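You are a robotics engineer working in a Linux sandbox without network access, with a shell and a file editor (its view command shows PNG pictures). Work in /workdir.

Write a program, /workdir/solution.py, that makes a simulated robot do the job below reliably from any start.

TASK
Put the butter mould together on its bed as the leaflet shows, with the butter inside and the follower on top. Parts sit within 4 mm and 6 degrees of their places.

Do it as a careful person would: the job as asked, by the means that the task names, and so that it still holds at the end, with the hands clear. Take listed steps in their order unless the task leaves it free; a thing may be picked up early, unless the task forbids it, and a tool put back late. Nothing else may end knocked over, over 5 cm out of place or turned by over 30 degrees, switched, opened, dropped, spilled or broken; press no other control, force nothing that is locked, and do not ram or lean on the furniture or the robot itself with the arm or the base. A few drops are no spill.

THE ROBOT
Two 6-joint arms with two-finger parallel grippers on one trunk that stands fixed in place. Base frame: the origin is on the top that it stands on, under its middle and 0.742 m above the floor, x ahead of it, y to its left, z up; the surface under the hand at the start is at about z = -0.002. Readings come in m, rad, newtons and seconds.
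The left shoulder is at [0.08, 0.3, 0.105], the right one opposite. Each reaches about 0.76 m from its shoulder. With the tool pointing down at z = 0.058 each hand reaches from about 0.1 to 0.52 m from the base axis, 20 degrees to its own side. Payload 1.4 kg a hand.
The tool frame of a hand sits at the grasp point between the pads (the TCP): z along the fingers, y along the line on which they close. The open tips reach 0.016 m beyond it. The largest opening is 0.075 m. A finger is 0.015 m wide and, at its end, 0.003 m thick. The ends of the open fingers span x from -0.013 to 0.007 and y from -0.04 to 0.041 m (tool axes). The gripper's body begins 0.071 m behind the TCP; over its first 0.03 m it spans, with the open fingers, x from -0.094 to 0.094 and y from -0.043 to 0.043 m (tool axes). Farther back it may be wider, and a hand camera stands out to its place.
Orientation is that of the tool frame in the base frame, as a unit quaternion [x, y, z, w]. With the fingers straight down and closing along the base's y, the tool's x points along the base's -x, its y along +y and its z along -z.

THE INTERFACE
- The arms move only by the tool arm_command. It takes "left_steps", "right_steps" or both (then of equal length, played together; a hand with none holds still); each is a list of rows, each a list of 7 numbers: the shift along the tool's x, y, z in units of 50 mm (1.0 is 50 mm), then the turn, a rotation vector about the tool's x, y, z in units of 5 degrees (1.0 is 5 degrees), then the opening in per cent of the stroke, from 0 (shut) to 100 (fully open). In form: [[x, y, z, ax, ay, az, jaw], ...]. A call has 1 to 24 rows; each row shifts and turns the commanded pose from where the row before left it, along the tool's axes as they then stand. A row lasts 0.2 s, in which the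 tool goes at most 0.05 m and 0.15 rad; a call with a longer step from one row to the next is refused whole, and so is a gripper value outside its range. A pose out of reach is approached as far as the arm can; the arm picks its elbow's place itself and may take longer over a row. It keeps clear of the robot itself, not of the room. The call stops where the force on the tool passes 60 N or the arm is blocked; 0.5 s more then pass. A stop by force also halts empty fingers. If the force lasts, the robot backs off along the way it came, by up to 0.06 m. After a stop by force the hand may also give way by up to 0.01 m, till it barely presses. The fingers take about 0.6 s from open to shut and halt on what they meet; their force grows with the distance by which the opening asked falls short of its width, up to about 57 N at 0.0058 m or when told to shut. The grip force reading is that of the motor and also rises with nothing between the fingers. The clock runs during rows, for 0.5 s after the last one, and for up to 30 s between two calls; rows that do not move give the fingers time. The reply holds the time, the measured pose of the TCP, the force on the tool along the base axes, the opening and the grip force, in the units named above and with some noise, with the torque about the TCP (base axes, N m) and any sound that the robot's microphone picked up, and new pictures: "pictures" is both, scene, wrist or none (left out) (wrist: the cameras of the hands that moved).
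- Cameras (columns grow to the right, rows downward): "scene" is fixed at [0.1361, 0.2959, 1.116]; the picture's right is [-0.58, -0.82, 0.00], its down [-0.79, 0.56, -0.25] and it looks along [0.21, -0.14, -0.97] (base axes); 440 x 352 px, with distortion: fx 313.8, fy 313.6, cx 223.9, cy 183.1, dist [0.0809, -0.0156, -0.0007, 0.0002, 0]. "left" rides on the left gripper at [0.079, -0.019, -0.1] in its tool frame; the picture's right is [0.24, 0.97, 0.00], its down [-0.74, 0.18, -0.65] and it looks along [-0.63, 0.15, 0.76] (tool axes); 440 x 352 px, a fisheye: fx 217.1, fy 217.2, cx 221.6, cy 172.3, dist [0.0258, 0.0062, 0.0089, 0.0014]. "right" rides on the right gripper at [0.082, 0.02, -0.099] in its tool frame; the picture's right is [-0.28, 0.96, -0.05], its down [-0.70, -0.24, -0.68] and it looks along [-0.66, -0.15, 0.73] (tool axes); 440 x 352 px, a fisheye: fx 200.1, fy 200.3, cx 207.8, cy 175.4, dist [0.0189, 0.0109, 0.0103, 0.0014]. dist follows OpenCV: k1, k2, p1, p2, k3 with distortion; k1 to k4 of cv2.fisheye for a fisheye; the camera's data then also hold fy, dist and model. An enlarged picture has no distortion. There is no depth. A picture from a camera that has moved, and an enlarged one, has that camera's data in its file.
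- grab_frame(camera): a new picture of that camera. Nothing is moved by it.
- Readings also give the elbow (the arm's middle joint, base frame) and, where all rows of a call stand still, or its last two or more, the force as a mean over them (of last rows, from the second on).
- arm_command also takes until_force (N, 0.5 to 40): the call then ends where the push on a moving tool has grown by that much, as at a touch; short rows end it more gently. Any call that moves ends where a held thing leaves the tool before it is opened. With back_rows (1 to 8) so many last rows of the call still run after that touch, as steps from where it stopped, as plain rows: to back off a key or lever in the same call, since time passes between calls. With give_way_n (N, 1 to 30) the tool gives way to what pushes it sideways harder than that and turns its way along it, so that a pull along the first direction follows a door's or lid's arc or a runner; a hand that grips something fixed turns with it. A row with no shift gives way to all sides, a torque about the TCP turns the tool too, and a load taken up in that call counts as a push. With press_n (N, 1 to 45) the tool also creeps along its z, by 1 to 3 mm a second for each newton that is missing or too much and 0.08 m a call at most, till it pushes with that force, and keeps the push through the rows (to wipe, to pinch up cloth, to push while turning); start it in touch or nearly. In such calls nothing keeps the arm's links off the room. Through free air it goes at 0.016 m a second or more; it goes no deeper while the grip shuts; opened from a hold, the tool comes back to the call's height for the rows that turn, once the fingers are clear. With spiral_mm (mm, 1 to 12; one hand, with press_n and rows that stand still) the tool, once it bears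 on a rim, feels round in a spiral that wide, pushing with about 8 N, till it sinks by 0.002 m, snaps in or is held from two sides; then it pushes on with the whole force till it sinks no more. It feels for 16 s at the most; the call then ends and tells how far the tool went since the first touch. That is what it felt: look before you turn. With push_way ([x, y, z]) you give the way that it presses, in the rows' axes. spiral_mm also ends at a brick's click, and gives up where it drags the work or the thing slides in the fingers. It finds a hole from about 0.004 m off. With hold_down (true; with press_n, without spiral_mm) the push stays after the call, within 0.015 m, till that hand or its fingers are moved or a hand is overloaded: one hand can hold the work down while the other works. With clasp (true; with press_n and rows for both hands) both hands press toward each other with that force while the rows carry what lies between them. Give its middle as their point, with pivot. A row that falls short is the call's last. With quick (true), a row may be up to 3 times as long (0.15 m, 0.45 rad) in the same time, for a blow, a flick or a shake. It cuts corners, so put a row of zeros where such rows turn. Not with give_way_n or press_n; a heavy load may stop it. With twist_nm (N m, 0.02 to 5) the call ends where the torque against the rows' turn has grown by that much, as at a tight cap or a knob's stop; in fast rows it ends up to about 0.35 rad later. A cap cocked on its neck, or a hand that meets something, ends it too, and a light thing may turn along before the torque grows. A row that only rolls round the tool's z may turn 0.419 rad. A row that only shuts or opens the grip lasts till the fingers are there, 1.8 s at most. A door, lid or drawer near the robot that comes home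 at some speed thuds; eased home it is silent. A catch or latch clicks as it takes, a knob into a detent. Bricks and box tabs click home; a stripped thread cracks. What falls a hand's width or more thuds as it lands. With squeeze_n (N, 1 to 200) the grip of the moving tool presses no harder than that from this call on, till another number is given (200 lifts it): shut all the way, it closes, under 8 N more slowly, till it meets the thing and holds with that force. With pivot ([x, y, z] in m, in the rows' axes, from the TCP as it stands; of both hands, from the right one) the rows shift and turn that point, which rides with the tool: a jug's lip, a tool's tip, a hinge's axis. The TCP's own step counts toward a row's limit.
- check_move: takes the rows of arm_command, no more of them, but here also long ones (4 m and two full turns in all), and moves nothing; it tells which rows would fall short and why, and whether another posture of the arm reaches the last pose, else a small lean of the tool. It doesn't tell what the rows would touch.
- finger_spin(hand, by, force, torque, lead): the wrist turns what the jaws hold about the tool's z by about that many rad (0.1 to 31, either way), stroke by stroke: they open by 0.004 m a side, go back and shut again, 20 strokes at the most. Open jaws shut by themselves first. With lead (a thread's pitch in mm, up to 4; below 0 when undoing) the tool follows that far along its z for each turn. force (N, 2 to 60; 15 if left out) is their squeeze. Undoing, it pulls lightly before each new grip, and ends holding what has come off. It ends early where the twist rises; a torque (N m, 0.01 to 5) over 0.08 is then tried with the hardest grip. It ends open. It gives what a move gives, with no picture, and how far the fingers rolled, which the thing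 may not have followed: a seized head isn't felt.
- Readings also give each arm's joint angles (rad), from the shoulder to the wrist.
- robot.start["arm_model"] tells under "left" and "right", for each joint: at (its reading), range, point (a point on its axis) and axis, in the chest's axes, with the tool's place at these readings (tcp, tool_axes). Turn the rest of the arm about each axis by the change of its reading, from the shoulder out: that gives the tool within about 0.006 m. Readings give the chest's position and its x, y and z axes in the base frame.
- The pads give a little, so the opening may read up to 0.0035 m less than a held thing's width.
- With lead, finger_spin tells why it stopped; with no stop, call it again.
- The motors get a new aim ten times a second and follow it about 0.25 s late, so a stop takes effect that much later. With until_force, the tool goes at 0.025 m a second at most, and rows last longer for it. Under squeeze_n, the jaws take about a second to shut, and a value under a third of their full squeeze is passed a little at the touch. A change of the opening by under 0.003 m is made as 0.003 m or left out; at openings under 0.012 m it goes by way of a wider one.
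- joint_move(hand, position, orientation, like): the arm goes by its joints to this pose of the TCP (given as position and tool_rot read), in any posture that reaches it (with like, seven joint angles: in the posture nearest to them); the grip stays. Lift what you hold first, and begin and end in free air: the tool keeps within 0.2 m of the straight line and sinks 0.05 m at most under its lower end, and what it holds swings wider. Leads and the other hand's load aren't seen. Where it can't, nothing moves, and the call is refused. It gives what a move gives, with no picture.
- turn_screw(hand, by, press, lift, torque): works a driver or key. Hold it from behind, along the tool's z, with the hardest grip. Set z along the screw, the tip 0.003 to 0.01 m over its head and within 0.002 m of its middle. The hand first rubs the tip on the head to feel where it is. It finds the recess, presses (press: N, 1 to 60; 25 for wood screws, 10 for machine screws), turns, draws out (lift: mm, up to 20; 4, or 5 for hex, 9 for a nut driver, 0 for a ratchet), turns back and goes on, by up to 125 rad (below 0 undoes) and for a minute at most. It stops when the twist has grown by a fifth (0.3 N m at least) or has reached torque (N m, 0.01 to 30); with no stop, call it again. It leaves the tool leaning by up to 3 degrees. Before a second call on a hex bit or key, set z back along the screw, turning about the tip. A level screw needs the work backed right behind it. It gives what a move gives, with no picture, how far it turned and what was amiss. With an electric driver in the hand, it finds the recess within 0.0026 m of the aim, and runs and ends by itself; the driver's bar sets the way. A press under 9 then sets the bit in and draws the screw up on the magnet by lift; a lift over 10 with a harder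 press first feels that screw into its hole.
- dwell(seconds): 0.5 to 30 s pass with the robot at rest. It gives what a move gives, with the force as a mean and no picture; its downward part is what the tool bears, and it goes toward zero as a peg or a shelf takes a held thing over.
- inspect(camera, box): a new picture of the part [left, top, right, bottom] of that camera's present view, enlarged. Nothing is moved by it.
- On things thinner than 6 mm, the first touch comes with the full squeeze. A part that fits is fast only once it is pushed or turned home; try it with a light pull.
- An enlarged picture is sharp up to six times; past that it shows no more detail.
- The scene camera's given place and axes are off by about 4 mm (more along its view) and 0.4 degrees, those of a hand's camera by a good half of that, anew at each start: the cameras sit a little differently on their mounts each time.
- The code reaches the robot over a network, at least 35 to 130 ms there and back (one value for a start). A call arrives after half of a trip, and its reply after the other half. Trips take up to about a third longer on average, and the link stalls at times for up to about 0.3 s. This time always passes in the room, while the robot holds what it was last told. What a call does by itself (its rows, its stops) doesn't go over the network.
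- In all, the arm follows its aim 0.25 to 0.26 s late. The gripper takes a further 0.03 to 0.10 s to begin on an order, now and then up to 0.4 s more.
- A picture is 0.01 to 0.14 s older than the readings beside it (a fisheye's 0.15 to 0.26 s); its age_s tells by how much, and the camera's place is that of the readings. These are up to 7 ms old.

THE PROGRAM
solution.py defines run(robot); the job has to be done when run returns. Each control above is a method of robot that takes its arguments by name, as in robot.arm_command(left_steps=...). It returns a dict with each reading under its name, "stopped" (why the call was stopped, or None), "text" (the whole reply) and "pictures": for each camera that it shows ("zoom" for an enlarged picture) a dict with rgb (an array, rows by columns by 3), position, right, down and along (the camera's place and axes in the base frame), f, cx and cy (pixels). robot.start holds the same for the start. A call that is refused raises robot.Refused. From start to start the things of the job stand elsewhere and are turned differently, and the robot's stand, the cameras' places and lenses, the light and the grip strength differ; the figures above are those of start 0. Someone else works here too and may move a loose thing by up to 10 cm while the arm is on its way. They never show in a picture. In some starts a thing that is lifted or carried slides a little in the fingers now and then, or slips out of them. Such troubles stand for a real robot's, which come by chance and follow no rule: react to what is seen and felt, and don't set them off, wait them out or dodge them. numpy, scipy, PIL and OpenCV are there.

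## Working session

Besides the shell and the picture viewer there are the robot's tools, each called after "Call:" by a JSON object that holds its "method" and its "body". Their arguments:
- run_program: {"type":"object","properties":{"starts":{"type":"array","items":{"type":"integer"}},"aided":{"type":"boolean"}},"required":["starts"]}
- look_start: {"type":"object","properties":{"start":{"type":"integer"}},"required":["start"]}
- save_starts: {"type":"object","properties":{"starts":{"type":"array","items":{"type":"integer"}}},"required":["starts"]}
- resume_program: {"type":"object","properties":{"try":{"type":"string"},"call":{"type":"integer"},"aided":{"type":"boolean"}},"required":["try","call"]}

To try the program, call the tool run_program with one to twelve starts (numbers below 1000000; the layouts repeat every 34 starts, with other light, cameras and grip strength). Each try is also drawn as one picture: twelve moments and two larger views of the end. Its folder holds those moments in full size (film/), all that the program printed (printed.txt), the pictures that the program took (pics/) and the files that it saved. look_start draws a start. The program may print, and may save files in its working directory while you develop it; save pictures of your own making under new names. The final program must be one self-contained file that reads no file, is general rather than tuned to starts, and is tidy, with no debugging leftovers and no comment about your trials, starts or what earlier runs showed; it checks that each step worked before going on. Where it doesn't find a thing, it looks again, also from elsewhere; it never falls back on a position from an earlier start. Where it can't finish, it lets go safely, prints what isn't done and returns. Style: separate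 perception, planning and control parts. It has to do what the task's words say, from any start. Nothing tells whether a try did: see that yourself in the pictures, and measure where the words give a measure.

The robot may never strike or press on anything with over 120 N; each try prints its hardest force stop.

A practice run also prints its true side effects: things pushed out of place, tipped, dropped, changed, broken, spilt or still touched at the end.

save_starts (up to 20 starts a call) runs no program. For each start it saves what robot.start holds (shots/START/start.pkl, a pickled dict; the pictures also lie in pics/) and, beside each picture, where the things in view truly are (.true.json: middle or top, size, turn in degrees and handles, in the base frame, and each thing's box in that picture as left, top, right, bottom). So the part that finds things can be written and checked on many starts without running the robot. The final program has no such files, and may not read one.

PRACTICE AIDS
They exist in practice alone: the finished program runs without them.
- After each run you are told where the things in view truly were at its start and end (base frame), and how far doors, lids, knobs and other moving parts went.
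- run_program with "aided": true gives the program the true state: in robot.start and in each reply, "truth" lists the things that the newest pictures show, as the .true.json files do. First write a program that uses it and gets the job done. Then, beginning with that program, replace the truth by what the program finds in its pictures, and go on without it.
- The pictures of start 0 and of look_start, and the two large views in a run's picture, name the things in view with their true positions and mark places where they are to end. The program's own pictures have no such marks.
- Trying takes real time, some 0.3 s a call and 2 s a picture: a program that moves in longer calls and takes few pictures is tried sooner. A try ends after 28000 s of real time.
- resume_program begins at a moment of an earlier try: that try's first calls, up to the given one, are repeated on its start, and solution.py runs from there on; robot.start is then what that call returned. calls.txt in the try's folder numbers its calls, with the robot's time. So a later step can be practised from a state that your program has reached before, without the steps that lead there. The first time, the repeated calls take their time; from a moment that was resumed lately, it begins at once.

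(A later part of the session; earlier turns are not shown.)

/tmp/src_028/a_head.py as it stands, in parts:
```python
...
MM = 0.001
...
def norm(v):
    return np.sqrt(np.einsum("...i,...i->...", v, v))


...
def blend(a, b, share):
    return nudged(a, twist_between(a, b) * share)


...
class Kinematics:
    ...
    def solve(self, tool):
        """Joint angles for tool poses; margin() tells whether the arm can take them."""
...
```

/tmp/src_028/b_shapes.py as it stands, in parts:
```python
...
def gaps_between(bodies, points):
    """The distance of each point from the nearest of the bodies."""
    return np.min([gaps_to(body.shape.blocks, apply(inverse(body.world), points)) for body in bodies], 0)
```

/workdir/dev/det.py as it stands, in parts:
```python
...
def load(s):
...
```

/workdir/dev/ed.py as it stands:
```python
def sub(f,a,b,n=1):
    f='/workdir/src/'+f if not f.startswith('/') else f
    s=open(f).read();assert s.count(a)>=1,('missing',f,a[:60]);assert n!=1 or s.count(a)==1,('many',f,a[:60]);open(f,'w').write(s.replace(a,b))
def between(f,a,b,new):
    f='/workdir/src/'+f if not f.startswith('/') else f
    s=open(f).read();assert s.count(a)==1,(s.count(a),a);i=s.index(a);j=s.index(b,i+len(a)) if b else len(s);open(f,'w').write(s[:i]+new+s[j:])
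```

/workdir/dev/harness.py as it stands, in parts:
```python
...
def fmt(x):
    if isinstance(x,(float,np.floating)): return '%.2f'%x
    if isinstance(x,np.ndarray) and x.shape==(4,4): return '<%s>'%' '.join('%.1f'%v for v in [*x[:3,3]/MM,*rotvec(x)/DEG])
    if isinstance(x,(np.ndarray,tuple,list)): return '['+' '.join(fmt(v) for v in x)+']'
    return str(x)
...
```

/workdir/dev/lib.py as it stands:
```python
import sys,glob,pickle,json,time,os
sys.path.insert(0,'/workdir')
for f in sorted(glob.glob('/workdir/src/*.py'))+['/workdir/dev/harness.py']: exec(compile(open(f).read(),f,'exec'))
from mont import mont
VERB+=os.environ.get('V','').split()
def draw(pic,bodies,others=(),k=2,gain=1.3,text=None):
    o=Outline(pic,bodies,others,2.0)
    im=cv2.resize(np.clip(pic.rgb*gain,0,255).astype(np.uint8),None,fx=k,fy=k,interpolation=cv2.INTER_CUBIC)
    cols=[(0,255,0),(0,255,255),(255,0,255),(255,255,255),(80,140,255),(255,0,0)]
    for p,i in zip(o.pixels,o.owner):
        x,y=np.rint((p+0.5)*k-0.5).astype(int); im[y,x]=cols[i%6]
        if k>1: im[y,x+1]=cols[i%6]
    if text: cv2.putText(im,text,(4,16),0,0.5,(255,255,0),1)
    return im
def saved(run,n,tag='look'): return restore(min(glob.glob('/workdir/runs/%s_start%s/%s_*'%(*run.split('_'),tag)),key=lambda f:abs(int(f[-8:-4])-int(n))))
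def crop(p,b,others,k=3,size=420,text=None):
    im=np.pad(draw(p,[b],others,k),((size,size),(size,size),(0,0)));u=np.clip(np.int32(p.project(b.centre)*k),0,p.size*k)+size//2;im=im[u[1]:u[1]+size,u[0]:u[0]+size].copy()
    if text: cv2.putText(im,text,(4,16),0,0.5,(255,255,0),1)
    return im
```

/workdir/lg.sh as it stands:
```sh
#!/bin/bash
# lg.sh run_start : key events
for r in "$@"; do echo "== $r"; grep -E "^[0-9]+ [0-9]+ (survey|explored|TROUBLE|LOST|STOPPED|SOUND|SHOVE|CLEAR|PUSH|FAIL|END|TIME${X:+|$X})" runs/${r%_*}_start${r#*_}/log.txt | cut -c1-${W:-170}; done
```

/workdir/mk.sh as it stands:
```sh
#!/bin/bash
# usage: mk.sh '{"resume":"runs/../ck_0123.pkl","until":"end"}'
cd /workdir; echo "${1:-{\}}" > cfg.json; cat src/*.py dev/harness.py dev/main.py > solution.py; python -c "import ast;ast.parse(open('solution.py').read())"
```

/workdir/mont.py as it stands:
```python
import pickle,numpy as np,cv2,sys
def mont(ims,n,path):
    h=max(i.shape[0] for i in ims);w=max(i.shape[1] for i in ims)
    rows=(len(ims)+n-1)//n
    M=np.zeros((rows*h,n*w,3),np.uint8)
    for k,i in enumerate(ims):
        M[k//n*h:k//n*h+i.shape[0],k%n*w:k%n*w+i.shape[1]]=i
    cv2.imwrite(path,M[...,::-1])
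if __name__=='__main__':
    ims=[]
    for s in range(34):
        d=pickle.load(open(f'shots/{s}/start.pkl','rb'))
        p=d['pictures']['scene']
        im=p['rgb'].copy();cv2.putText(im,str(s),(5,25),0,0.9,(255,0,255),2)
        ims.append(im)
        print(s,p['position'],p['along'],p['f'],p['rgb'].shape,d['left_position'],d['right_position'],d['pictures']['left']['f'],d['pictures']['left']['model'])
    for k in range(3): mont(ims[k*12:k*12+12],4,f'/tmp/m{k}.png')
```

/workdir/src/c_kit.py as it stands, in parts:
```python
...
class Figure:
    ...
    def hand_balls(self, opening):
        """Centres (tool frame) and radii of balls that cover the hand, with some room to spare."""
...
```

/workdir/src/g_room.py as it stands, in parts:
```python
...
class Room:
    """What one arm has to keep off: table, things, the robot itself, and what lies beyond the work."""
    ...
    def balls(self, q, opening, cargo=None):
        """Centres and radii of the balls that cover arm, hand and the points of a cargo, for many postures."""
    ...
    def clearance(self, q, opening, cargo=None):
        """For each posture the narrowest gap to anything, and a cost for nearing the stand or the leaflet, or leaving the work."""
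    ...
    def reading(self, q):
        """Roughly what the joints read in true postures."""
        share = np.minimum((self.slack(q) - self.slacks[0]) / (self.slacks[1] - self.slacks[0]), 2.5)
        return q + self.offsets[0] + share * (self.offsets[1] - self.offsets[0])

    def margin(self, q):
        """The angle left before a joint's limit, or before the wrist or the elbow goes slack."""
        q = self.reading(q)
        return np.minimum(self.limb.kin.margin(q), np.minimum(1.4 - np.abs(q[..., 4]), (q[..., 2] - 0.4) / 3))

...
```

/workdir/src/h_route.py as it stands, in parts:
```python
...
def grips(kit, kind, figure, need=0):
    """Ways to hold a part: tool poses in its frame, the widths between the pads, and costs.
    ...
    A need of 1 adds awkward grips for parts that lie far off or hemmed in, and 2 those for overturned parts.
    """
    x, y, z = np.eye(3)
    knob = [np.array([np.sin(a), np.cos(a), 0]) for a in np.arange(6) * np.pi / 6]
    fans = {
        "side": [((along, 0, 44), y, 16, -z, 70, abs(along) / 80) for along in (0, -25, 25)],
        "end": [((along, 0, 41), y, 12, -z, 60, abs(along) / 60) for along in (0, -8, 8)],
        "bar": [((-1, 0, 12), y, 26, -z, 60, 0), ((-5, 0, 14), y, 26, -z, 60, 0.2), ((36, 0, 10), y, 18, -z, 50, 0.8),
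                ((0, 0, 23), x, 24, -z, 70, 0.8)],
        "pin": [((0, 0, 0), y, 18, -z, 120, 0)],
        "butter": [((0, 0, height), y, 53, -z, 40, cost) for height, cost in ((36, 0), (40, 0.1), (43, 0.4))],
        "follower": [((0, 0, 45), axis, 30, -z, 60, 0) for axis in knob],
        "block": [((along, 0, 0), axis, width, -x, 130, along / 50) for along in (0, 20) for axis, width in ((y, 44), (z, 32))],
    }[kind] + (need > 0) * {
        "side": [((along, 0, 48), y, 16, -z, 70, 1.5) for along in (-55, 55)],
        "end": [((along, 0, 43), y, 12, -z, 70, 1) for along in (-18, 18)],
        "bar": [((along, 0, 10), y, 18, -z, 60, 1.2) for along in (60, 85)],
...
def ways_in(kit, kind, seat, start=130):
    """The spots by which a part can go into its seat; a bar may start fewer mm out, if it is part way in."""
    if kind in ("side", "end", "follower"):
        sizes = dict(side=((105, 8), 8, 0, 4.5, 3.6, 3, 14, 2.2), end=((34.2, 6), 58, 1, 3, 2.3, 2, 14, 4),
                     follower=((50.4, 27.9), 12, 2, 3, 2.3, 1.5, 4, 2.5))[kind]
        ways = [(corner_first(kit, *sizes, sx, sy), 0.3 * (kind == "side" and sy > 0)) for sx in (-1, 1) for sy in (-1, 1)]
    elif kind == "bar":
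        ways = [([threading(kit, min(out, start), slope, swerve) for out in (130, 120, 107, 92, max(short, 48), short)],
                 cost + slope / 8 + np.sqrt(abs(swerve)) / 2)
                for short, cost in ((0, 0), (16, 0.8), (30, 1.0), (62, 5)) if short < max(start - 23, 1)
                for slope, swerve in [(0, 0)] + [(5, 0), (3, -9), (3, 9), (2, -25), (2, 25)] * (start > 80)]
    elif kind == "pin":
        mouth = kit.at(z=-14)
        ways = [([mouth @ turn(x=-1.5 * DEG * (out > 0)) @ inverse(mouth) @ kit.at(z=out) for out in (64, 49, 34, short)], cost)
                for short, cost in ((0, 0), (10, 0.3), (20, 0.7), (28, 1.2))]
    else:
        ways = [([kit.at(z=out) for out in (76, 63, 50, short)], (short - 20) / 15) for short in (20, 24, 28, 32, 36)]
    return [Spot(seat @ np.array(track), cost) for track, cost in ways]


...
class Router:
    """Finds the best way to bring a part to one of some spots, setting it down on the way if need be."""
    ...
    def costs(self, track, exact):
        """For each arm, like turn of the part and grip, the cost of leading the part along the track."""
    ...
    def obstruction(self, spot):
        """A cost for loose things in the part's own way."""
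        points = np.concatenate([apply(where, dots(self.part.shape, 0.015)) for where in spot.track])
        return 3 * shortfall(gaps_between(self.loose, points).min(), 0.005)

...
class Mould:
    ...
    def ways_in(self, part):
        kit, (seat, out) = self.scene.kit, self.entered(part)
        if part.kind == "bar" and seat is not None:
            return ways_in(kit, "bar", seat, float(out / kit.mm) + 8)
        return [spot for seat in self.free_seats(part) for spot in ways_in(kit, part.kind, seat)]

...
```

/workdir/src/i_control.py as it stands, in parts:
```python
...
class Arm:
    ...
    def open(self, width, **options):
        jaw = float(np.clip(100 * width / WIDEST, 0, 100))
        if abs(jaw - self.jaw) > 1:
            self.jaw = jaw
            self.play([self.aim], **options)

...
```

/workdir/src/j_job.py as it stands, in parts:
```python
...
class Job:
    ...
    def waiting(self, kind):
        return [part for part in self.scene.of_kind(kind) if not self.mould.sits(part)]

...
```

```bash
cd /workdir && cat dev/h_map.py; cat dev/hull.py | head -40; cat > /tmp/q.py <<'E'
exec(open('/workdir/dev/lib.py').read())
for n in (533,551,580):
    S,body,limb,doubt,pics=saved('046_366',n)
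    room=Room(S,limb,body);qr=limb.kin.solve(limb.stance.read);qt=limb.posture
    print(n,'read',qr,'true',qt,fmt(limb.stance.read),fmt(limb.tool))
    for nm,q in (('read',qr),('true',qt)):
        c,r=room.balls(q[None],limb.stance.opening);c=c[0]
        g=gaps_between(room.shunned[:3],c)-r;i=np.argsort(g[10:])[:3]+10
        own=norm(c[10:,None]-c[None,:6])-r[10:,None]-r[:6];j=np.unravel_index(own.argmin(),own.shape)
        hb=limb.figure.hand_balls(limb.stance.opening)
        print(' ',nm,[(fmt(hb[k-10]/MM),fmt(c[k]/MM),fmt(g[k]/MM)) for k in i],'own',fmt(hb[j[0]]/MM),j[1],own.min()/MM)
E
OMP_NUM_THREADS=1 python /tmp/q.py
```

```text
import re
H=job.hands;out=[]
limb=H.limbs['right'];arm=H.arms[limb];kin=limb.kin
arm.shut(200)
def probe(p0,p1,R,jaw=0.):
    T0=pose(R,p0);q=kin.solve(T0)
    if kin.margin(q)<0 or kin.margin(kin.solve(pose(R,p1)))<0: return 'reach'
    q0=kin.solve(arm.aim);qh=kin.solve(pose(R,np.array(p0)+(0.05,-0.05,0.05)))
    P=np.concatenate([kin.forward(np.array([q0,qh,q])),[pose(R,p) for p in np.linspace(p0,p1,22)[1:]]])
    rows=[[*map(float,s),jaw] for s in twist_between(P[:-1],P[1:])/arm.ROW_UNITS]
    try: t=REC.check_move(right_steps=rows)['text']
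    except REC.Refused as e: return 'REF'+str(e)[:40]
    m=re.search(r'\(row (\d+): ([^;]*);',t)
    if not m: return 'free'
    k=int(m[1])-2
    return (np.linspace(p0,p1,22)[max(k,0)]/MM).round().tolist(),k,m[2][-10:]
R=(turn(z=80*DEG)@turn(y=np.pi-35*DEG))[:3,:3]
for y in (0.18,0.19,0.2,0.21,0.22,0.235):
    for x in (0.06,0.08,0.09,0.10,0.11,0.12):
        print('down',x,y,probe((x,y,0.095),(x,y,-0.01),R))
R=(turn(z=88*DEG)@turn(y=np.pi-70*DEG))[:3,:3]
for z in (0.005,0.015,0.025,0.035,0.045,0.055,0.065,0.075,0.09,0.12,0.15):
    print('side',z,probe((0.06,0.17,z),(0.06,0.275,z),R),probe((0.09,0.17,z),(0.09,0.275,z),R))
R=(turn(z=80*DEG)@turn(y=np.pi-35*DEG))[:3,:3]
for z in (0.005,0.025,0.045,0.055,0.065):
    print('front',z,probe((0.14,0.215,z),(0.077,0.215,z),R),probe((0.18,0.215,z),(0.075,0.215,z),R,100.))
exec(open('/workdir/dev/lib.py').read())
import re
d=pickle.load(open('runs/023_start342/chk.pkl','rb'))
job=saved('028_366',800,'ck');H=job.hands
rows=[]
for hand,q,g1,own,rep in d:
    t=rep['text']
    if 'other arm' in t or "can't take" in t: continue
    limb=H.limbs[hand];T=limb.kin.forward(q);hb=limb.figure.hand_balls(0.075)
    c=apply(T,hb[:,:3])-limb.kin.foot
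    m=re.search(r'short by ([\d.]+) m',t)
    stand=robot_stand()
    gm=(gaps_between(stand[2:],c+limb.kin.foot)-hb[:,3]).min()
    gf=gaps_between([stand[HANDS.index(hand)]],c+limb.kin.foot)-hb[:,3]
    rows.append((bool(m),float(m[1]) if m else 0,gf.min(),gm,own,c[gf.argmin()],hb[gf.argmin()],q))
for r in sorted(rows,key=lambda r:-min(r[2],r[3],r[4]+0.01)):
    if r[0]: print('short %3.0f foot %3.0f mast %3.0f own %3.0f'%tuple(np.array(r[1:5])/MM),(r[5]/MM).round(),(r[6]/MM).round(),r[7].round(2))
print('free')
for r in sorted(rows,key=lambda r:r[2]):
    if not r[0] and r[2]<0.02: print('foot %3.0f mast %3.0f own %3.0f'%tuple(np.array(r[2:5])/MM),(r[5]/MM).round(),(r[6]/MM).round(),r[7].round(2))
533 read [ 0.46 -0.09  2.22  1.37 -0.01 -0.04] true [ 0.41 -0.06  2.2   1.39 -0.01 -0.08] <159.4 348.7 80.6 39.3 -155.0 5.5> <163.3 343.8 81.8 38.0 -153.5 4.0>
  read [('[77.31 -10.08 -99.37 25.00]', '[131.95 319.86 200.47]', '40.57'), ('[5.54 13.76 14.50 1.64]', '[143.76 356.16 69.21]', '40.89'), ('[5.65 14.09 10.00 2.29]', '[144.93 357.07 73.47]', '41.64')] own [77.31 -10.08 -99.37 25.00] 0 -3.4443586
  true [('[5.54 13.76 14.50 1.64]', '[147.37 351.62 70.99]', '40.90'), ('[5.65 14.09 10.00 2.29]', '[148.71 352.48 75.22]', '41.84'), ('[5.79 14.52 4.00 3.14]', '[150.48 353.63 80.85]', '43.09')] own [77.31 -10.08 -99.37 25.00] 0 1.0364577
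551 read [ 0.45 -0.26  2.34  1.39  0.14 -0.35] true [ 0.39 -0.23  2.33  1.4   0.13 -0.4 ] <147.1 300.0 82.4 64.2 -147.4 12.6> <149.9 295.5 82.2 63.0 -146.3 10.4>
  read [('[1.67 23.48 -50.00 15.88]', '[140.48 328.16 129.49]', '12.59'), ('[3.36 20.88 -38.00 12.44]', '[138.51 322.03 118.90]', '14.07'), ('[1.00 24.15 -62.00 17.39]', '[143.21 332.27 140.47]', '14.21')] own [77.31 -10.08 -99.37 25.00] 0 10.522923
  true [('[1.67 23.48 -50.00 15.88]', '[145.38 323.22 129.72]', '17.50'), ('[3.36 20.88 -38.00 12.44]', '[142.95 317.23 119.14]', '18.51'), ('[5.54 13.76 14.50 1.64]', '[132.55 297.52 71.03]', '18.93')] own [77.31 -10.08 -99.37 25.00] 0 16.82683
580 read [ 0.49 -0.24  2.34  1.39  0.15 -0.3 ] true [ 0.43 -0.21  2.33  1.4   0.14 -0.35] <145.2 303.3 81.1 63.0 -146.7 14.3> <148.3 297.5 81.2 61.9 -145.4 12.5>
  read [('[1.67 23.58 -50.00 15.88]', '[138.98 332.89 127.41]', '11.53'), ('[3.36 20.98 -38.00 12.44]', '[136.90 326.48 117.00]', '12.46'), ('[1.00 24.25 -62.00 17.39]', '[141.80 337.29 138.25]', '13.83')] own [77.31 -10.08 -99.37 25.00] 0 5.401887
  true [('[1.67 23.58 -50.00 15.88]', '[144.05 326.88 127.80]', '16.16'), ('[3.36 20.98 -38.00 12.44]', '[141.53 320.55 117.44]', '17.09'), ('[5.54 13.86 14.50 1.64]', '[130.76 299.30 70.07]', '17.21')] own [77.31 -10.08 -99.37 25.00] 0 12.423008
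```

```bash
cd /workdir && OMP_NUM_THREADS=1 python dev/hull.py > /tmp/o.txt; grep -n free /tmp/o.txt; head -40 /tmp/o.txt; sed -n '/^free/,$p' /tmp/o.txt | head -40; python - <<'E'
import pickle
d=pickle.load(open('/workdir/runs/023_start342/chk.pkl','rb'))
print(len(d))
seen=set()
import re
for x in d:
    t=x[4]['text'];k=re.sub(r'[-\d.]+','#',t)
    if k not in seen and len(seen)<7: seen.add(k);print(x[4].keys(),t[:420])
E
```

```text
83:free
short 105 foot 293 mast  48 own  96 [ -42. -406.  103.] [-79. -50. -62.  17.] [-1.45  0.77  1.28  1.02  0.95  1.99]
short   4 foot  17 mast  34 own  38 [ 18. -90. 107.] [ 77. -10. -99.  25.] [-0.85 -0.28  2.48  0.9   1.26  0.59]
short   5 foot  15 mast 251 own  55 [91. -9. 67.] [ 77. -10. -99.  25.] [ 0.43 -1.3   2.89  0.43  0.25 -0.17]
short   9 foot   9 mast 307 own  59 [67. 63. 68.] [ 77. -10. -99.  25.] [ 1.14 -1.27  2.88  0.38  0.61  0.12]
short   6 foot   6 mast 276 own  30 [ 83.  23. 101.] [ 77. -10. -99.  25.] [ 0.42 -0.07  2.43  0.91  0.71  0.42]
short   9 foot   5 mast 158 own  61 [66. 79. 34.] [ 89.  16. -95.  25.] [ 0.89 -1.07  2.91  0.27  0.41  0.09]
short   9 foot   6 mast 115 own  -6 [29. 79. 61.] [-3. 39. 14.  2.] [ 1.08 -0.08  2.27  1.45  0.2   0.27]
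short  27 foot   4 mast  60 own  53 [-50.  61.  79.] [ 89.  16. -95.  25.] [ 1.33 -1.09  2.75  0.73 -0.03  0.35]
short  14 foot   4 mast 305 own  40 [-3. 69. 99.] [  1.  50. -62.  17.] [ 0.92 -0.19  2.55  1.34 -0.86 -1.75]
short   6 foot   3 mast 117 own  29 [ 45.  62. 103.] [  1.  50. -62.  17.] [ 0.98 -0.48  2.52  1.1   0.05 -0.8 ]
short   9 foot   2 mast 298 own  -7 [ 54. 104.  41.] [  2.  49. -50.  16.] [1.21 0.2  2.36 1.39 0.61 0.93]
short   8 foot   2 mast 231 own  44 [ 79.  15. 128.] [ 77. -10. -99.  25.] [-0.35 -0.93  2.56  0.75 -0.03  0.41]
short   6 foot   2 mast 262 own  52 [ 72. -30. 111.] [-39. -50. -62.  17.] [-0.19 -0.77  2.58  1.14  0.3   1.79]
short  13 foot   2 mast 266 own  44 [ 45.  66. 143.] [-44.  29. -80.  22.] [ 0.8  -1.44  2.72  0.99 -0.17 -1.58]
short  15 foot   2 mast  61 own  35 [  2. 116.  64.] [-59. -50. -62.  17.] [ 0.75 -0.48  2.81  0.9  -1.24  0.73]
short  27 foot   1 mast  19 own  48 [-45. 110.  -6.] [  6. -39.  10.   2.] [ 1.46  0.36  2.27  1.47 -0.59 -1.57]
short   4 foot   0 mast 255 own  38 [ 77.  -1. 116.] [ 89.  16. -95.  25.] [ 0.18 -0.68  2.49  0.74  0.05 -0.21]
short   8 foot   0 mast  57 own  41 [  23. -114.   64.] [  1.  50. -62.  17.] [-0.58 -0.67  2.87  0.56  1.06 -0.58]
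short  14 foot  -1 mast 218 own  37 [ 67.  21. 104.] [  2. -49. -50.  16.] [-0.01 -0.26  2.44  1.37  0.24  1.66]
short   7 foot 203 mast  -1 own  81 [-17. 301. 138.] [  2. -49. -50.  16.] [ 1.48  0.4   1.52  1.3  -0.13  1.27]
short  13 foot  -2 mast  66 own  35 [  5.  64. 116.] [-79. -50. -62.  17.] [ 1.87 -0.43  2.51  1.26  0.12  1.99]
short   3 foot  -2 mast  88 own  36 [ 26. -46. 152.] [-63.  49. -50.  16.] [-1.09 -0.81  2.38  1.42  0.06 -1.76]
short   7 foot  -2 mast 268 own  38 [ 75. -16. 108.] [ 89.  16. -95.  25.] [-0.11 -0.64  2.51  0.75 -0.26 -0.32]
short   6 foot  -2 mast 206 own  29 [72. 20. 90.] [-84. -29. -80.  22.] [-0.46  0.08  2.65  1.33 -1.01  1.39]
short  11 foot  -3 mast 208 own  24 [67.  8. 98.] [  1. -50. -62.  17.] [-0.77  0.3   2.59  1.3  -0.84  0.24]
short   8 foot  -3 mast 307 own  42 [ 38.  60. 123.] [  1.  50. -62.  17.] [ 1.26 -0.52  2.47  1.21  0.12 -0.92]
short  15 foot  -3 mast 323 own  52 [35. 81. 51.] [-3. 39. 14.  2.] [ 1.51 -0.48  2.44  1.26 -0.02 -1.39]
short  14 foot  -3 mast  93 own  30 [29. 39. 74.] [ 6. 39. 10.  2.] [ 1.06  0.05  2.3   1.46 -0.14 -1.2 ]
short   8 foot  -3 mast  35 own  52 [  13. -114.   12.] [-79. -50. -62.  17.] [-1.76 -0.58  2.94  0.36 -0.5   1.89]
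short   2 foot  -3 mast 303 own  39 [  48. -105.   67.] [-84.   0. -80.  22.] [-1.45  0.17  2.5   1.41 -0.78  1.17]
short   5 foot   7 mast 278 own -14 [55. 59. 98.] [  2.  49. -50.  16.] [ 1.11 -0.2   2.43  1.35  0.61  0.11]
short   7 foot  23 mast 208 own -14 [77. -8. 81.] [  6. -39.  14.   2.] [ 0.2  -0.27  2.27  1.45 -0.1  -0.06]
short   3 foot  -4 mast  89 own  11 [  2.  66. 111.] [ -4. -29. -80.  22.] [ 0.71 -1.12  2.75  1.12 -0.81  0.21]
short  10 foot  -4 mast 232 own  36 [64. 30. 94.] [  2. -49. -50.  16.] [-0.13  0.08  2.48  1.25 -0.29  0.89]
short   7 foot  -4 mast  77 own  47 [  42. -112.   54.] [-19. -50. -62.  17.] [-1.04 -0.9   2.86  0.61  0.43  1.58]
short  20 foot  -5 mast 129 own  45 [ 36. -59.  82.] [-59. -50. -62.  17.] [-0.64 -0.67  2.69  1.06  0.31  1.98]
short  18 foot  -6 mast  78 own  54 [ 34. -67.  44.] [ 6. 40.  4.  3.] [-0.86 -0.15  2.41  1.25 -0.11 -1.29]
short   3 foot  48 mast  -6 own  26 [ -4. 150.  46.] [  6. -39.  14.   2.] [ 1.28  0.33  2.01  1.42 -0.5  -0.12]
short  31 foot  -6 mast  75 own  -0 [-32. -52. 153.] [ 77. -10. -99.  25.] [-0.64 -0.47  2.66  1.03  1.23  0.14]
short  14 foot  -6 mast 278 own  49 [ 55. -99.  43.] [ 89.  16. -95.  25.] [-0.39 -1.27  2.97  0.33  0.12 -0.61]
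free
foot  -9 mast 101 own  50 [ -33. -116.   50.] [ 77. -10. -99.  25.] [-1.52 -0.61  2.68  1.01 -0.79 -1.38]
foot  -8 mast  38 own  86 [ -19. -117.   25.] [ 77. -10. -99.  25.] [-1.69 -0.3   2.67  0.51 -0.86 -0.69]
foot  -7 mast 264 own  61 [ 68. -17.  64.] [ 89.  16. -95.  25.] [-0.08 -0.23  2.5   1.12  1.11  0.92]
foot  -5 mast 120 own  71 [  0. 109.  71.] [ 89.  16. -95.  25.] [ 1.45 -0.76  2.59  0.92  0.92  0.92]
foot  -5 mast 265 own  13 [ 71.  -6. 143.] [ 89.  16. -95.  25.] [-1.78 -1.13  2.52  1.12 -0.2   0.32]
foot  -3 mast  50 own   7 [-20.  70. 128.] [ 89.  16. -95.  25.] [1.32 0.03 2.4  1.07 0.1  0.22]
foot  -2 mast 280 own  48 [ 80.  34. 170.] [ -44.    0. -170.   45.] [ 0.44 -1.2   2.98  0.35 -0.92 -0.48]
foot  -1 mast 300 own  61 [57. 59. 91.] [ 77. -10. -99.  25.] [ 1.54 -0.91  2.69  0.82 -0.24 -0.56]
foot  -1 mast 275 own  30 [ -4. -72.  90.] [ 89.  16. -95.  25.] [-1.   -0.16  2.43  1.41 -0.77 -1.39]
foot  -1 mast 250 own  43 [ 83. -43. 166.] [ -44.    0. -170.   45.] [-0.45 -0.98  2.91  0.58 -0.56  1.86]
foot  -0 mast 164 own  52 [ 71.  39. 137.] [ -4.  29. -80.  22.] [ 0.31 -1.34  2.68  0.96 -0.43 -1.1 ]
foot   0 mast 121 own  55 [ 25. 120.  68.] [ 89.  16. -95.  25.] [ 0.81 -0.53  2.56  1.1   0.62  1.22]
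foot   1 mast 212 own  43 [ 68. -25.  64.] [-19.  50. -62.  17.] [ 0.44 -0.26  2.73  0.97  0.46 -1.22]
foot   1 mast 326 own  43 [  53. -107.   35.] [-39. -50. -62.  17.] [-1.47  0.11  2.53  1.   -0.78  0.4 ]
foot   1 mast 342 own  51 [ 51. 105.  74.] [ 77. -10. -99.  25.] [1.12 0.23 2.26 1.17 0.97 1.  ]
foot   1 mast  65 own  61 [ 48. 102.  66.] [  1. -50. -62.  17.] [ 1.71 -0.43  2.69  0.83  0.96  1.5 ]
foot   1 mast 320 own  54 [  44. -103.   63.] [-42.  46. -38.  12.] [-0.35  0.28  2.51  1.22  0.89 -0.85]
foot   1 mast 148 own  38 [63. 41. 66.] [-59. -50. -62.  17.] [-0.05 -0.56  2.75  1.   -0.66  1.36]
foot   1 mast 176 own  39 [ 62. -78.  50.] [ 77. -10. -99.  25.] [-0.44  0.18  2.42  1.37 -0.75 -1.45]
foot   1 mast 310 own  55 [  59. -101.   47.] [-84.   0. -80.  22.] [-1.44 -0.02  2.66  0.98 -0.93  1.75]
foot   2 mast 228 own  13 [ 72. -14. 155.] [ 77. -10. -99.  25.] [ 0.07 -0.44  2.35  1.03  0.65  0.3 ]
foot   2 mast 256 own  38 [55. 50. 62.] [-79. -50. -62.  17.] [-0.08  0.04  2.64  1.26 -0.98  0.9 ]
foot   2 mast 319 own  75 [58. 79. 68.] [ 77. -10. -99.  25.] [ 0.71 -0.44  2.6   0.68  0.54  0.66]
foot   2 mast 312 own  50 [ 44. 121.  62.] [ -4.  29. -80.  22.] [ 0.88 -0.89  2.96  0.35 -0.67 -0.89]
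foot   3 mast  51 own  75 [ 46. 115.  57.] [-20. -49. -50.  16.] [ 0.7  -0.23  2.59  0.86 -0.68  0.74]
foot   3 mast  92 own  -2 [ 44. 105.  65.] [-42.  46. -38.  12.] [ 1.7  -0.45  2.61  1.11  0.75 -0.39]
foot   3 mast 107 own  63 [ 56. -55. 139.] [-19.  50. -62.  17.] [-0.94 -1.08  2.54  1.1  -0.28 -1.41]
foot   4 mast 134 own  60 [ 61. -49. 128.] [  1.  50. -62.  17.] [-0.21 -1.26  2.61  1.01  0.19 -1.06]
foot   4 mast  98 own  46 [ -9. -77. 131.] [ 77. -10. -99.  25.] [-1.37 -0.78  2.47  0.91 -0.43 -0.41]
foot   4 mast 315 own  16 [ 17. -76. 147.] [ 89.  16. -95.  25.] [-1.87 -0.34  2.36  0.97 -0.36 -0.01]
foot   4 mast 216 own  46 [ 79.  20. 179.] [ -44.    0. -170.   45.] [ 0.25 -1.2   2.93  0.49 -0.03 -0.65]
foot   4 mast 174 own  46 [ 78. -34.  84.] [-84. -29. -80.  22.] [-0.8  -0.5   2.7   1.   -0.69  1.87]
foot   4 mast  55 own  43 [ 52. -74.  78.] [ 77. -10. -99.  25.] [-0.94  0.02  2.4   1.07  0.95  0.91]
foot   5 mast  42 own  59 [-29.  96.  83.] [ 89.  16. -95.  25.] [ 0.61 -0.51  2.94  0.09 -1.07  0.41]
foot   5 mast  61 own  47 [-21. -93. 159.] [ -44.    0. -170.   45.] [-1.77 -1.05  2.98  0.35 -0.79  1.41]
foot   5 mast 305 own  -6 [ 69. -51. 146.] [ 89.  16. -95.  25.] [-0.96  0.17  2.25  1.3  -1.01 -0.62]
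foot   5 mast  85 own  13 [-15.  62. 152.] [  18.    6. -113.   14.] [ 0.75 -0.95  2.79  0.95 -1.03  0.23]
foot   6 mast 259 own   5 [ 77. -16. 157.] [ 89.  16. -95.  25.] [-0.01 -0.22  2.26  1.11 -0.21 -0.35]
foot   7 mast 330 own  57 [  46. -107.   67.] [  3.  46. -38.  12.] [-1.33 -0.96  2.71  0.81 -0.35 -1.17]
500
dict_keys(['stopped', 'text', 'every row is in reach']) every row is in reach
dict_keys(['stopped', 'text', 'left hand would fall short']) left hand would fall short: row 7, 8 (row 7: the arm would meet the robot's body; short by 0.03 m and 0.175 rad; no clear posture reaches the last pose from here; it does with the tool turned by [0.489, 0.192, 0.0] rad about the base axes)
dict_keys(['stopped', 'text', 'left hand would fall short']) left hand would fall short: row 8 (row 8: the arm would meet the robot's body; short by 0.004 m and 0.017 rad; no clear posture reaches the last pose from here; it does with the tool turned by [0.157, 0.175, -0.122] rad about the base axes)
dict_keys(['stopped', 'text', 'left hand would fall short']) left hand would fall short: row 8 (row 8: the arm would meet the robot's body; short by 0.018 m and 0.035 rad; no clear posture reaches the last pose from here)
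dict_keys(['stopped', 'text', 'left hand would fall short']) left hand would fall short: row 7, 8 (row 7: the arm would meet the robot's body; short by 0.009 m and 0.087 rad; no clear posture reaches the last pose from here)
dict_keys(['stopped', 'text', 'left hand would fall short']) left hand would fall short: row 4, 5, 6, 7, 8 (row 4: the arm can't take that pose from this posture; short by 0.076 m and 0.209 rad; another posture of the arm reaches the last pose)
dict_keys(['stopped', 'text', 'left hand would fall short']) left hand would fall short: row 7, 8 (row 7: the arm would meet the robot's body; short by 0.009 m and 0.07 rad; another posture of the arm reaches the last pose)
```

```bash
cd /workdir && cat dev/barp.py; cat > /tmp/q.py <<'E'
exec(open('/workdir/dev/lib.py').read())
job=saved(sys.argv[1],sys.argv[2],'ck');S=job.scene;k='bar'
p=job.waiting(k)[0];goals=job.mould.ways_in(p)
R=Router(S,p,grips(S.kit,k,S.cameras.limbs['left'].figure,1))
names=[(sh,sl,sw) for sh in (0,16,30,62) for sl,sw in [(0, 0),(5, 0), (3, -9), (3, 9), (2, -25), (2, 25)]]*2
rows=[]
for nm,g in zip(names,goals):
    c=R.costs(g.track,True)[:,0]+R.obstruction(g)+g.cost+R.grip_costs
    for a in (0,1):
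        for i in np.argsort(c[a])[:12]:
            if not np.isfinite(c[a,i]): continue
            room=R.rooms[a];T=np.array([blend(x,y,s) for x,y in zip(g.track,g.track[1:]) for s in (0,.33,.66)])
            q=room.limb.kin.solve(T@R.grips[i]);b,r=room.balls(room.reading(q),R.widths[i])
            ap=(gaps_between(room.shunned[:3],b.reshape(-1,3)).reshape(len(b),-1)-r)[:,10:].min()
            own=(norm(b[:,10:,None]-b[:,None,:6])-r[10:,None]-r[:6]).min()
            rows.append((c[a,i],nm,R.limbs[a].hand,fmt(R.grips[i]),ap/MM,own/MM))
best=0
for r in sorted(rows):
    if r[4]>best+1: best=r[4];print(*map(fmt,r))
E
OMP_NUM_THREADS=1 python /tmp/q.py 046_366 499
```

```text
__name__='x'
exec(open('/workdir/dev/syn.py').read())
for a in sys.argv[1:]:
    S=scene_of(a);P=Planner(S);M=P.mould
    for k in ('side','end'):
        for p,s in zip(S.of_kind(k),M.seats(k)): p.local=s
    S.bodies=[b for b in S.bodies if b.kind not in('follower','butter')]
    bar=S.of_kind('bar')[0]
    seat=min(M.seats('bar'),key=lambda s:gaps_between(S.cameras.stand,apply(s,[(-.12,0,0)])).min())
    R=Router(S,bar,grips(S.kit,'bar',P.figure,1));o=[]
    for i,sp in enumerate(ways_in(S.kit,'bar',seat)):
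        c=R.costs(sp.track,True)[:,0]+R.grip_costs;c0=R.costs(sp.track,False)[:,0]
        for arm in (0,1):
            g=c[arm].argmin()
            if np.isfinite(c[arm,g]):
                room=R.rooms[arm];q=room.limb.kin.solve(sp.track@R.grips[g])
                o.append((c[arm,g]+sp.cost+R.obstruction(sp),'LR'[arm],'short',(0,16,30,62)[i//6],'way',i%6,'hand',c[arm,g],'kin',c0[arm,g],'spot',sp.cost,'obs',R.obstruction(sp),R.grips[g],room.clearance(q,R.widths[g])[0]*1000//1,room.margin(q).min()))
    print(a)
    for x in sorted(o,key=lambda x:x[0])[:5]: print(' ',*map(fmt,x))
7.72 [16 2 -25] left <0.0 1.8 32.1 116.4 -116.4 20.5> 9.57 -6.15
```

```bash
cd /workdir && python - <<'E'
exec(open('dev/ed.py').read())
sub('h_route.py','''                ((0, 0, 23), x, 24, -z, 70, 0.8)],''','''                ((0, 0, 23), x, 24, -z, 70, 0.8), ((0, -8, 22), x, 24, -z, 45, 1.3), ((0, 8, 22), x, 24, -z, 45, 1.3)],''')
E
OMP_NUM_THREADS=1 python /tmp/q.py 046_366 499; cat dev/syn.py | head -60
```

```text
6.33 [16 2 -25] left <0.0 9.6 31.2 119.3 -119.3 15.7> 12.23 -5.88
12.56 [16 2 -25] left <0.0 10.9 30.9 113.4 -113.4 25.1> 17.82 1.34
# synthetic scenes for the planner: syn.py seeds...   (layout = seed%34; seeds>=34 shuffle loose things)
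exec(open('/workdir/dev/lib.py').read())
BASE=restore('sv/s131.pkl')[0]
BASE.cameras.stand=robot_stand()
for l in BASE.cameras.limbs.values(): l.calibration=Calibration(l.kin)
def gap(a,b): return min(gaps_to(q.shape.blocks,apply(inverse(q.world)@p.world,dots(p.shape,.012))).min() for p,q in((a,b),(b,a)) if p.kind!='leaflet' and p.kind!='robot')
def synth(seed):
    s=seed%34;T={};r=np.random.default_rng(seed)
    for f in glob.glob(f'shots/{s}/pics/*.true.json'):
        for t in json.load(open(f))['things']:
            if not any(k[0]==t['name'] and norm(np.subtract(k[1],t['centre']))<.01 for k in T): T[t['name'],tuple(t['centre'])]=t
    if not any(k[0]=='board holder' for k in T): return None
    g=lambda n:[t for t in T.values() if t['name']==n]
    S=Scene(BASE.cameras);h=g('board holder')[0];K=S.kit=Kit(h['size'][0]/.236);S.level=h['foot_top_z'][0]
    S.holder=K.body('holder',shift(*h['centre'][:2],S.level)@turn(z=h['yaw']*DEG))
    S.bodies=[S.holder]+[K.body(k,S.holder.local@w) for k,w in K.in_holder()]
    loose=[]
    for n,k in (('tie bar','bar'),('brass pin','pin'),('butter pat','butter'),('knobbed follower','follower'),('pin holder','block')):
        for t in g(n):
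            rest=K.rests(k)[int(t['tilt']>150 if k=='pin' else k=='block' and t['tilt']>45)]
            loose.append(K.body(k,shift(*t['centre'][:2],S.level+.008*(k=='butter'))@turn(z=(t['yaw']+90*(k=='bar'))*DEG)@rest))
    best=(-9,)
    for _ in range(40):
        bed=K.body('bed',S.holder.local@shift(r.normal()*.04,r.uniform(-.23,-.18)*K.scale,22*K.mm)@turn(z=r.normal()*8*DEG))
        v=min(gap(bed,b) for b in loose*(seed<34)+[S.holder]+S.cameras.stand)
        if v>best[0]: best=v,bed
        if v>.008: break
    S.bed=best[1];S.bodies+=[S.bed,leaflet(1,S.bed.local@shift(-.39,.25,-22*K.mm))]
    for b in loose:
        w=b.local
        for i in range(300):
            if seed>=34 or i:
                c=apply(w,b.shape.centre);b.local=shift(*(c+np.append(r.normal(size=2)*(.02+i*.0003),0)))@turn(z=r.uniform(0,6.28))@shift(*-c)@w
            if min(gap(b,o) for o in S.bodies+S.cameras.stand)>(.004 if seed>=34 else -.004): break
        S.bodies.append(b)
    y=apply(inverse(S.bed.local),np.pad(S.cells,((0,0),(0,0),(0,1))))[...,1];S.bare[:]=(y>-.24)&(y<.33)
    return S
routes={}
def debug(tag,*a):
    if tag=='route': routes[a[1]]=a[-1]
def planall(S,o,stop=None):
    t=time.time();P=Planner(S);M=P.mould
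    for kind in S.kit.seats():
        parts=[p for p in S.of_kind(kind) if not M.sits(p)];extra=0
        while parts and M.free_seats(parts[0]):
            leg=P.cheapest([P.carry(p,M.ways_in(p)) for p in parts]);cost=leg.cost if leg else np.inf;rt=routes.get(cost,[(0,0,0)]) if leg else None
            p=leg.part if leg else parts[0];goals=M.ways_in(p);seats=M.free_seats(p);n=len(goals)//len(seats)
            if stop==kind and cost>P.DEAR: return p,goals
            if cost>P.DEAR and extra<3:
                extra+=1;x=P.shove(p,cost)
                if x: o.append('(%.0f shove %.0f)'%(cost,x.cost));p.local=x.spot.track[-1];continue
                x=P.clearing(p,goals,cost)
                if x: o.append('(%.0f clear %s %.0f)'%(cost,x[0].part.kind,x[0].cost));x[0].part.local=x[0].spot.track[-1];continue
            o.append('%s %s'%(kind[:3],'%.0f:%s%d'%(leg.cost,''.join('LR'[a] for a,g,i in rt),rt[-1][2]%n) if leg else 'NONE'))
            p.local=seats[rt[-1][2]//n if leg else 0];parts.remove(p)
    print(*o,'%.0fs'%(time.time()-t),flush=True)
def scene_of(a):
    if a[0]=='r':
        for f in sorted(glob.glob('runs/%s_start%s/ck_*'%tuple(a[1:].split('_')))):
            S=restore(f).scene;S.cameras.stand=robot_stand()
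```

```bash
cd /workdir && python - <<'E'
exec(open('dev/ed.py').read())
sub('h_route.py','''(30, 1.0), (62, 5))''','''(30, 1.0), (62, 5), (80, 5))''')
sub('h_route.py','''(2, -25), (2, 25)]''','''(2, -25), (2, 25), (5, -25), (5, 25)]''')
E
sed -i 's/(0,16,30,62) for/(0,16,30,62,80) for/; s/(2, 25)\]\]/(2, 25),(5,-25),(5,25)]]/' /tmp/q.py; OMP_NUM_THREADS=1 python /tmp/q.py 046_366 499; grep -h "LEG bar" runs/046_start365/log.txt runs/046_start343/log.txt runs/0[23]*_start366/log.txt | cut -c1-150
```

```text
6.28 [30 5 -25] left <0.0 9.6 31.2 119.3 -119.3 15.7> 14.66 0.45
12.56 [16 2 -25] left <0.0 10.9 30.9 113.4 -113.4 25.1> 17.82 1.34
12.93 [16 5 -25] left <0.0 10.9 30.9 113.4 -113.4 25.1> 20.19 8.47
363 963 LEG bar left 2.68 <-5.8 0.0 21.4 0.0 180.0 0.0> <240.7 -115.0 -2.6 -0.1 -2.6 -172.1> <250.0 267.7 40.3 0.0 0.0 -32.8>
448 1145 LEG bar left 3.61 <-9.7 0.0 19.8 0.0 150.0 0.0> <300.2 -168.0 -3.7 -1.3 -0.9 -101.4> <189.2 119.9 40.3 0.0 0.0 -32.8>
310 782 LEG bar right 1.29 <-3.4 0.0 20.3 0.0 170.0 0.0> <332.5 -252.1 -3.8 -0.7 -0.6 7.1> <184.1 71.8 42.2 0.0 0.0 -14.5>
392 923 LEG bar right 7.89 <1.3 0.0 20.3 179.3 0.0 -15.7> <476.9 -90.0 -5.4 0.2 0.0 164.4> <302.7 -177.3 -4.8 -0.0 -0.0 -135.0>
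440 1011 LEG bar right 5.25 <0.0 -5.9 29.6 -104.1 104.1 37.9> <303.1 -178.0 -6.6 0.2 -1.3 -135.4> <213.0 242.2 42.2 0.0 0.0 -14.5>
584 1276 LEG bar left 0.45 <-7.1 0.0 22.6 177.3 0.0 31.3> <237.3 -33.3 -3.5 0.8 -2.1 -123.4> <320.1 364.0 44.6 0.0 0.0 -37.5>
647 1378 LEG bar left 0.84 <-10.1 0.0 21.2 0.0 150.0 0.0> <239.0 -32.4 -3.5 0.6 -2.1 -123.5> <320.1 364.0 44.6 0.0 0.0 -37.5>
724 1528 LEG bar left 20.36 <0.0 1.8 32.1 116.4 -116.4 20.5> <313.2 18.7 -3.7 0.3 -0.5 134.6> <201.2 236.9 44.6 0.0 0.0 -37.5>
777 1618 LEG bar left 21.36 <0.0 1.8 32.1 116.4 -116.4 20.5> <281.1 51.5 -3.0 -0.3 -1.0 134.7> <201.2 236.9 44.6 0.0 0.0 -37.5>
863 1813 LEG bar left 25.12 <0.0 1.8 32.1 116.4 -116.4 20.5> <140.8 -135.9 -2.3 0.5 -0.7 -60.4> <201.2 236.9 44.6 0.0 0.0 -37.5>
940 1977 LEG bar left 28.12 <0.0 1.8 32.1 116.4 -116.4 20.5> <157.8 -41.4 -3.8 0.2 -0.7 -75.9> <189.5 245.9 44.6 0.0 0.0 -37.5>
403 846 LEG bar left 0.46 <-7.1 0.0 22.6 177.3 0.0 31.3> <237.1 -33.3 -3.4 0.7 -1.2 -123.4> <320.0 364.1 44.6 0.0 0.0 -37.5>
474 974 LEG bar left 7.98 <0.0 1.8 32.2 116.4 -116.4 20.5> <311.9 6.5 -3.3 -0.0 -0.5 134.6> <201.1 237.0 44.6 0.0 0.0 -37.5>
```

```bash
cd /workdir && cat > /tmp/q2.py <<'E'
exec(open('/workdir/dev/lib.py').read())
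job=saved(sys.argv[1],sys.argv[2],'ck');S=job.scene;k='bar'
p=job.waiting(k)[0];goals=job.mould.ways_in(p)
R=Router(S,p,grips(S.kit,k,S.cameras.limbs['left'].figure,1))
names=[(sh,sl,sw) for sh in (0,16,30,62,80) for sl,sw in [(0, 0),(5, 0), (3, -9), (3, 9), (2, -25), (2, 25),(5,-25),(5,25)]]*2
print([(n[1:],round(float(R.obstruction(g)),1)) for n,g in zip(names,goals) if n[0]==80])
for nm,g in zip(names,goals):
  if nm in((80,5,-25),):
    for a in (0,1):
      room=R.rooms[a]
      for i,G in enumerate(R.grips):
        if G[0,3]<0.02 and a==0: continue
        q=room.limb.kin.solve(g.track@G);m=room.margin(q).min()
        if m<0: continue
        cl=room.clearance(q,R.widths[i])[0]
        b,r=room.balls(room.reading(q),R.widths[i])
        ap=(gaps_between(room.shunned[:3],b.reshape(-1,3)).reshape(len(b),-1)-r)[:,10:].min(1)
        own=(norm(b[:,10:,None]-b[:,None,:6])-r[10:,None]-r[:6]).min((1,2))
        if cl.min()>-.022: print(room.limb.hand,fmt(G),fmt(m),np.int32(cl/MM),np.int32(ap/MM),np.int32(own/MM))
E
OMP_NUM_THREADS=1 python /tmp/q2.py 046_366 499
```

```text
[((0, 0), 26.3), ((5, 0), 36.6), ((3, -9), 3.7), ((3, 9), 33.5), ((2, -25), 0.0), ((2, 25), 9.5), ((5, -25), 0.0), ((5, 25), 26.5)]
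left <37.0 0.0 18.6 0.0 180.0 0.0> 0.28 [ 26  15  -3  -6 -11 -11] [33 24  5  2 -2 -2] [ 52  39   2 -13 -10 -10]
left <38.4 0.0 18.6 -0.0 -170.0 -0.0> 0.24 [12 10  6  3  2  2] [37 29 18 15 13 13] [ 50  30   0 -10  -6  -6]
left <39.8 0.0 18.4 -0.0 -160.0 -0.0> 0.19 [-4 -4 -8 -9 -9 -9] [40 36 30 29 28 28] [48 24  0 -4  0  0]
left <41.1 0.0 18.0 -0.0 -150.0 -0.0> 0.13 [-21 -21 -18 -19 -19 -19] [43 43 39 42 44 44] [41 21  3  3  8  8]
left <62.4 0.0 18.6 0.0 180.0 0.0> 0.32 [17 16  0 -2 -3 -3] [41 24  9  6  5  5] [58 34  6  0  4  4]
left <63.8 0.0 18.6 -0.0 -170.0 -0.0> 0.27 [ 4  4  1 -2 -7 -7] [44 34 25 23 24 24] [51 28  6  3  9  9]
left <65.2 0.0 18.4 -0.0 -160.0 -0.0> 0.20 [ -8  -9 -10 -11 -14 -14] [49 46 39 40 43 43] [44 25 10 11 16 16]
left <86.1 0.0 17.7 0.0 160.0 0.0> 0.39 [ 19   7 -17 -21 -16 -16] [ 40  16  -8 -12  -7  -7] [66 48 22 17 24 24]
left <87.4 0.0 18.3 0.0 170.0 0.0> 0.38 [ 12   9  -5  -8 -11 -11] [42 19  3  0  4  4] [63 39 17 14 20 20]
left <88.8 0.0 18.6 0.0 180.0 0.0> 0.35 [  5   1  -1 -10 -12 -12] [45 30 20 19 22 22] [54 33 15 15 21 21]
left <90.2 0.0 18.6 -0.0 -170.0 -0.0> 0.29 [ -1  -6  -7 -13 -11 -11] [53 43 36 38 42 42] [48 30 18 20 26 26]
left <91.6 0.0 18.4 -0.0 -160.0 -0.0> 0.19 [ -9 -10 -14 -13 -13 -13] [63 55 51 58 63 63] [44 31 23 28 35 35]
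right <96.5 0.0 14.9 163.1 0.0 -76.1> 0.05 [ -7 -12 -13 -15 -13 -13] [ 76  77  87 101 112 112] [115 112 104  90  83  83]
```

```bash
cd /workdir && python - <<'E'
exec(open('dev/ed.py').read())
sub('h_route.py','''(30, 1.0), (62, 5), (80, 5))''','''(30, 1.0), (62, 5))''')
E
./mk.sh '{"resume":"runs/046_start345/ck_1092.pkl","cap":1700}'
```

```text
(no output)
```

Call:
{"method": "resume_program", "body": {"try": "046_start345", "call": 1092, "aided": true}}

```text
start 345: the program ran to its end; ended at 1345 s after 24 calls; force stops 0; side effects: none; picture: runs/049_start345/film.png
truly, at the start (base frame, m): long mould side middle [0.5, -0.03, 0.03], turned -84.0 degrees; short mould end middle [0.431, 0.019, 0.025], turned 96.0 degrees; tie bar middle [0.477, -0.229, 0.003], turned 50.0 degrees; brass pin middle [0.162, -0.123, -0.002], turned -119.0 degrees; long mould side middle [0.551, -0.025, 0.03], turned -84.0 degrees; short mould end middle [0.443, -0.092, 0.025], turned 96.0 degrees; tie bar middle [0.406, -0.312, 0.003], turned -106.0 degrees; brass pin middle [0.191, -0.314, -0.002], turned 164.0 degrees; butter pat middle [0.233, 0.228, 0.014], turned -22.0 degrees; knobbed follower middle [0.14, 0.022, 0.018], turned 79.0 degrees; marble slab middle [0.387, 0.192, -0.005], turned -70.0 degrees; butter mould leaflet middle [0.633, 0.335, 0.113], turned -93.0 degrees; pin holder middle [0.151, -0.174, 0.007], turned -66.0 degrees; board holder middle [0.494, -0.03, 0.0], turned -84.0 degrees; buttermilk jug middle [0.707, -0.498, 0.096], turned 117.0 degrees
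truly, at the end (base frame, m): long mould side middle [0.254, -0.039, 0.039], turned -87.0 degrees; short mould end middle [0.295, -0.096, 0.043], turned 3.0 degrees; tie bar middle [0.288, 0.046, 0.048], turned -87.0 degrees; brass pin middle [0.352, -0.118, 0.034], turned 11.0 degrees; long mould side middle [0.329, -0.036, 0.039], turned 92.0 degrees; short mould end middle [0.29, 0.022, 0.043], turned 2.0 degrees; tie bar middle [0.295, -0.121, 0.048], turned -87.0 degrees; brass pin middle [0.344, 0.049, 0.034], turned 17.0 degrees; butter pat middle [0.233, 0.228, 0.014], turned -22.0 degrees; knobbed follower middle [0.322, -0.29, 0.018], turned -83.0 degrees; pin holder middle [0.151, -0.176, 0.007], turned -66.0 degrees; marble slab middle [0.387, 0.192, -0.005], turned -70.0 degrees; board holder middle [0.494, -0.029, 0.0], turned -84.0 degrees; butter mould leaflet middle [0.633, 0.335, 0.113], turned -93.0 degrees
1107 AttributeError("'Hands' object has no attribute 'butter_slips'")
Not in place: butter, follower.
```

```bash
cd /workdir && X="pinch|LEG|released" ./lg.sh 049_345;  ./mk.sh '{"resume":"runs/046_start366/ck_0499.pkl","cap":1500}'
```

```text
== 049_345
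1092 1 LEG butter left 3.84 <0.4 -0.0 44.5 -0.0 -170.0 -0.0> <226.6 225.7 -2.8 -2.3 0.6 -21.9> <140.0 140.0 -4.4 0.0 0.0 45.0>
1107 23 FAIL Traceback (most recent call last):
1116 35 END <284.8 -36.7 17.9 0.0 0.0 -87.6> 1.01 sid 0.4/0.0 sid 0.5/0.1 end 0.3/0.0 end 0.1/0.0 bar 0.7/1.1 bar 0.4/0.7 pin 0.7/0.0 pin 1.0/0.0
1116 35 TIME real 35 wait 29 sim 1344
```

Call:
{"method": "resume_program", "body": {"try": "046_start366", "call": 499, "aided": true}}

```text
start 366: the program ran to its end; ended at 916 s after 280 calls; force stops 0; side effects: none; picture: runs/050_start366/film.png
truly, at the start (base frame, m): long mould side middle [0.477, 0.156, 0.04], turned -121.0 degrees; short mould end middle [0.452, 0.239, 0.035], turned 58.0 degrees; tie bar middle [0.266, 0.053, 0.012], turned 44.0 degrees; brass pin middle [0.154, 0.336, 0.007], turned -85.0 degrees; long mould side middle [0.522, 0.128, 0.04], turned -122.0 degrees; short mould end middle [0.391, 0.14, 0.035], turned 58.0 degrees; tie bar middle [0.2, -0.08, 0.012], turned 146.0 degrees; brass pin middle [0.042, 0.128, 0.007], turned -95.0 degrees; butter pat middle [0.565, 0.35, 0.03], turned 67.0 degrees; knobbed follower middle [0.313, 0.481, 0.027], turned 166.0 degrees; buttermilk jug middle [0.257, -0.461, 0.105], turned 120.0 degrees; pin holder middle [0.135, 0.14, 0.016], turned -90.0 degrees; board holder middle [0.472, 0.159, 0.009], turned -122.0 degrees; marble slab middle [0.589, 0.415, 0.004], turned -175.0 degrees
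truly, at the end (base frame, m): long mould side middle [0.283, 0.285, 0.049], turned -128.0 degrees; short mould end middle [0.351, 0.309, 0.053], turned -38.0 degrees; tie bar middle [0.261, 0.192, 0.059], turned -128.0 degrees; brass pin middle [0.17, -0.035, 0.007], turned 85.0 degrees; long mould side middle [0.345, 0.237, 0.049], turned 52.0 degrees; short mould end middle [0.276, 0.213, 0.053], turned -38.0 degrees; tie bar middle [0.366, 0.329, 0.059], turned -128.0 degrees; brass pin middle [0.413, 0.293, 0.044], turned 41.0 degrees; butter pat middle [0.565, 0.35, 0.03], turned 67.0 degrees; knobbed follower middle [0.313, 0.481, 0.027], turned 166.0 degrees; buttermilk jug middle [0.257, -0.461, 0.105], turned 120.0 degrees; marble slab middle [0.589, 0.415, 0.004], turned -175.0 degrees; board holder middle [0.472, 0.159, 0.009], turned -122.0 degrees; pin holder middle [0.135, 0.14, 0.016], turned -90.0 degrees
770 AttributeError("'Hands' object has no attribute 'butter_slips'")
Not in place: pin, butter, follower.
```

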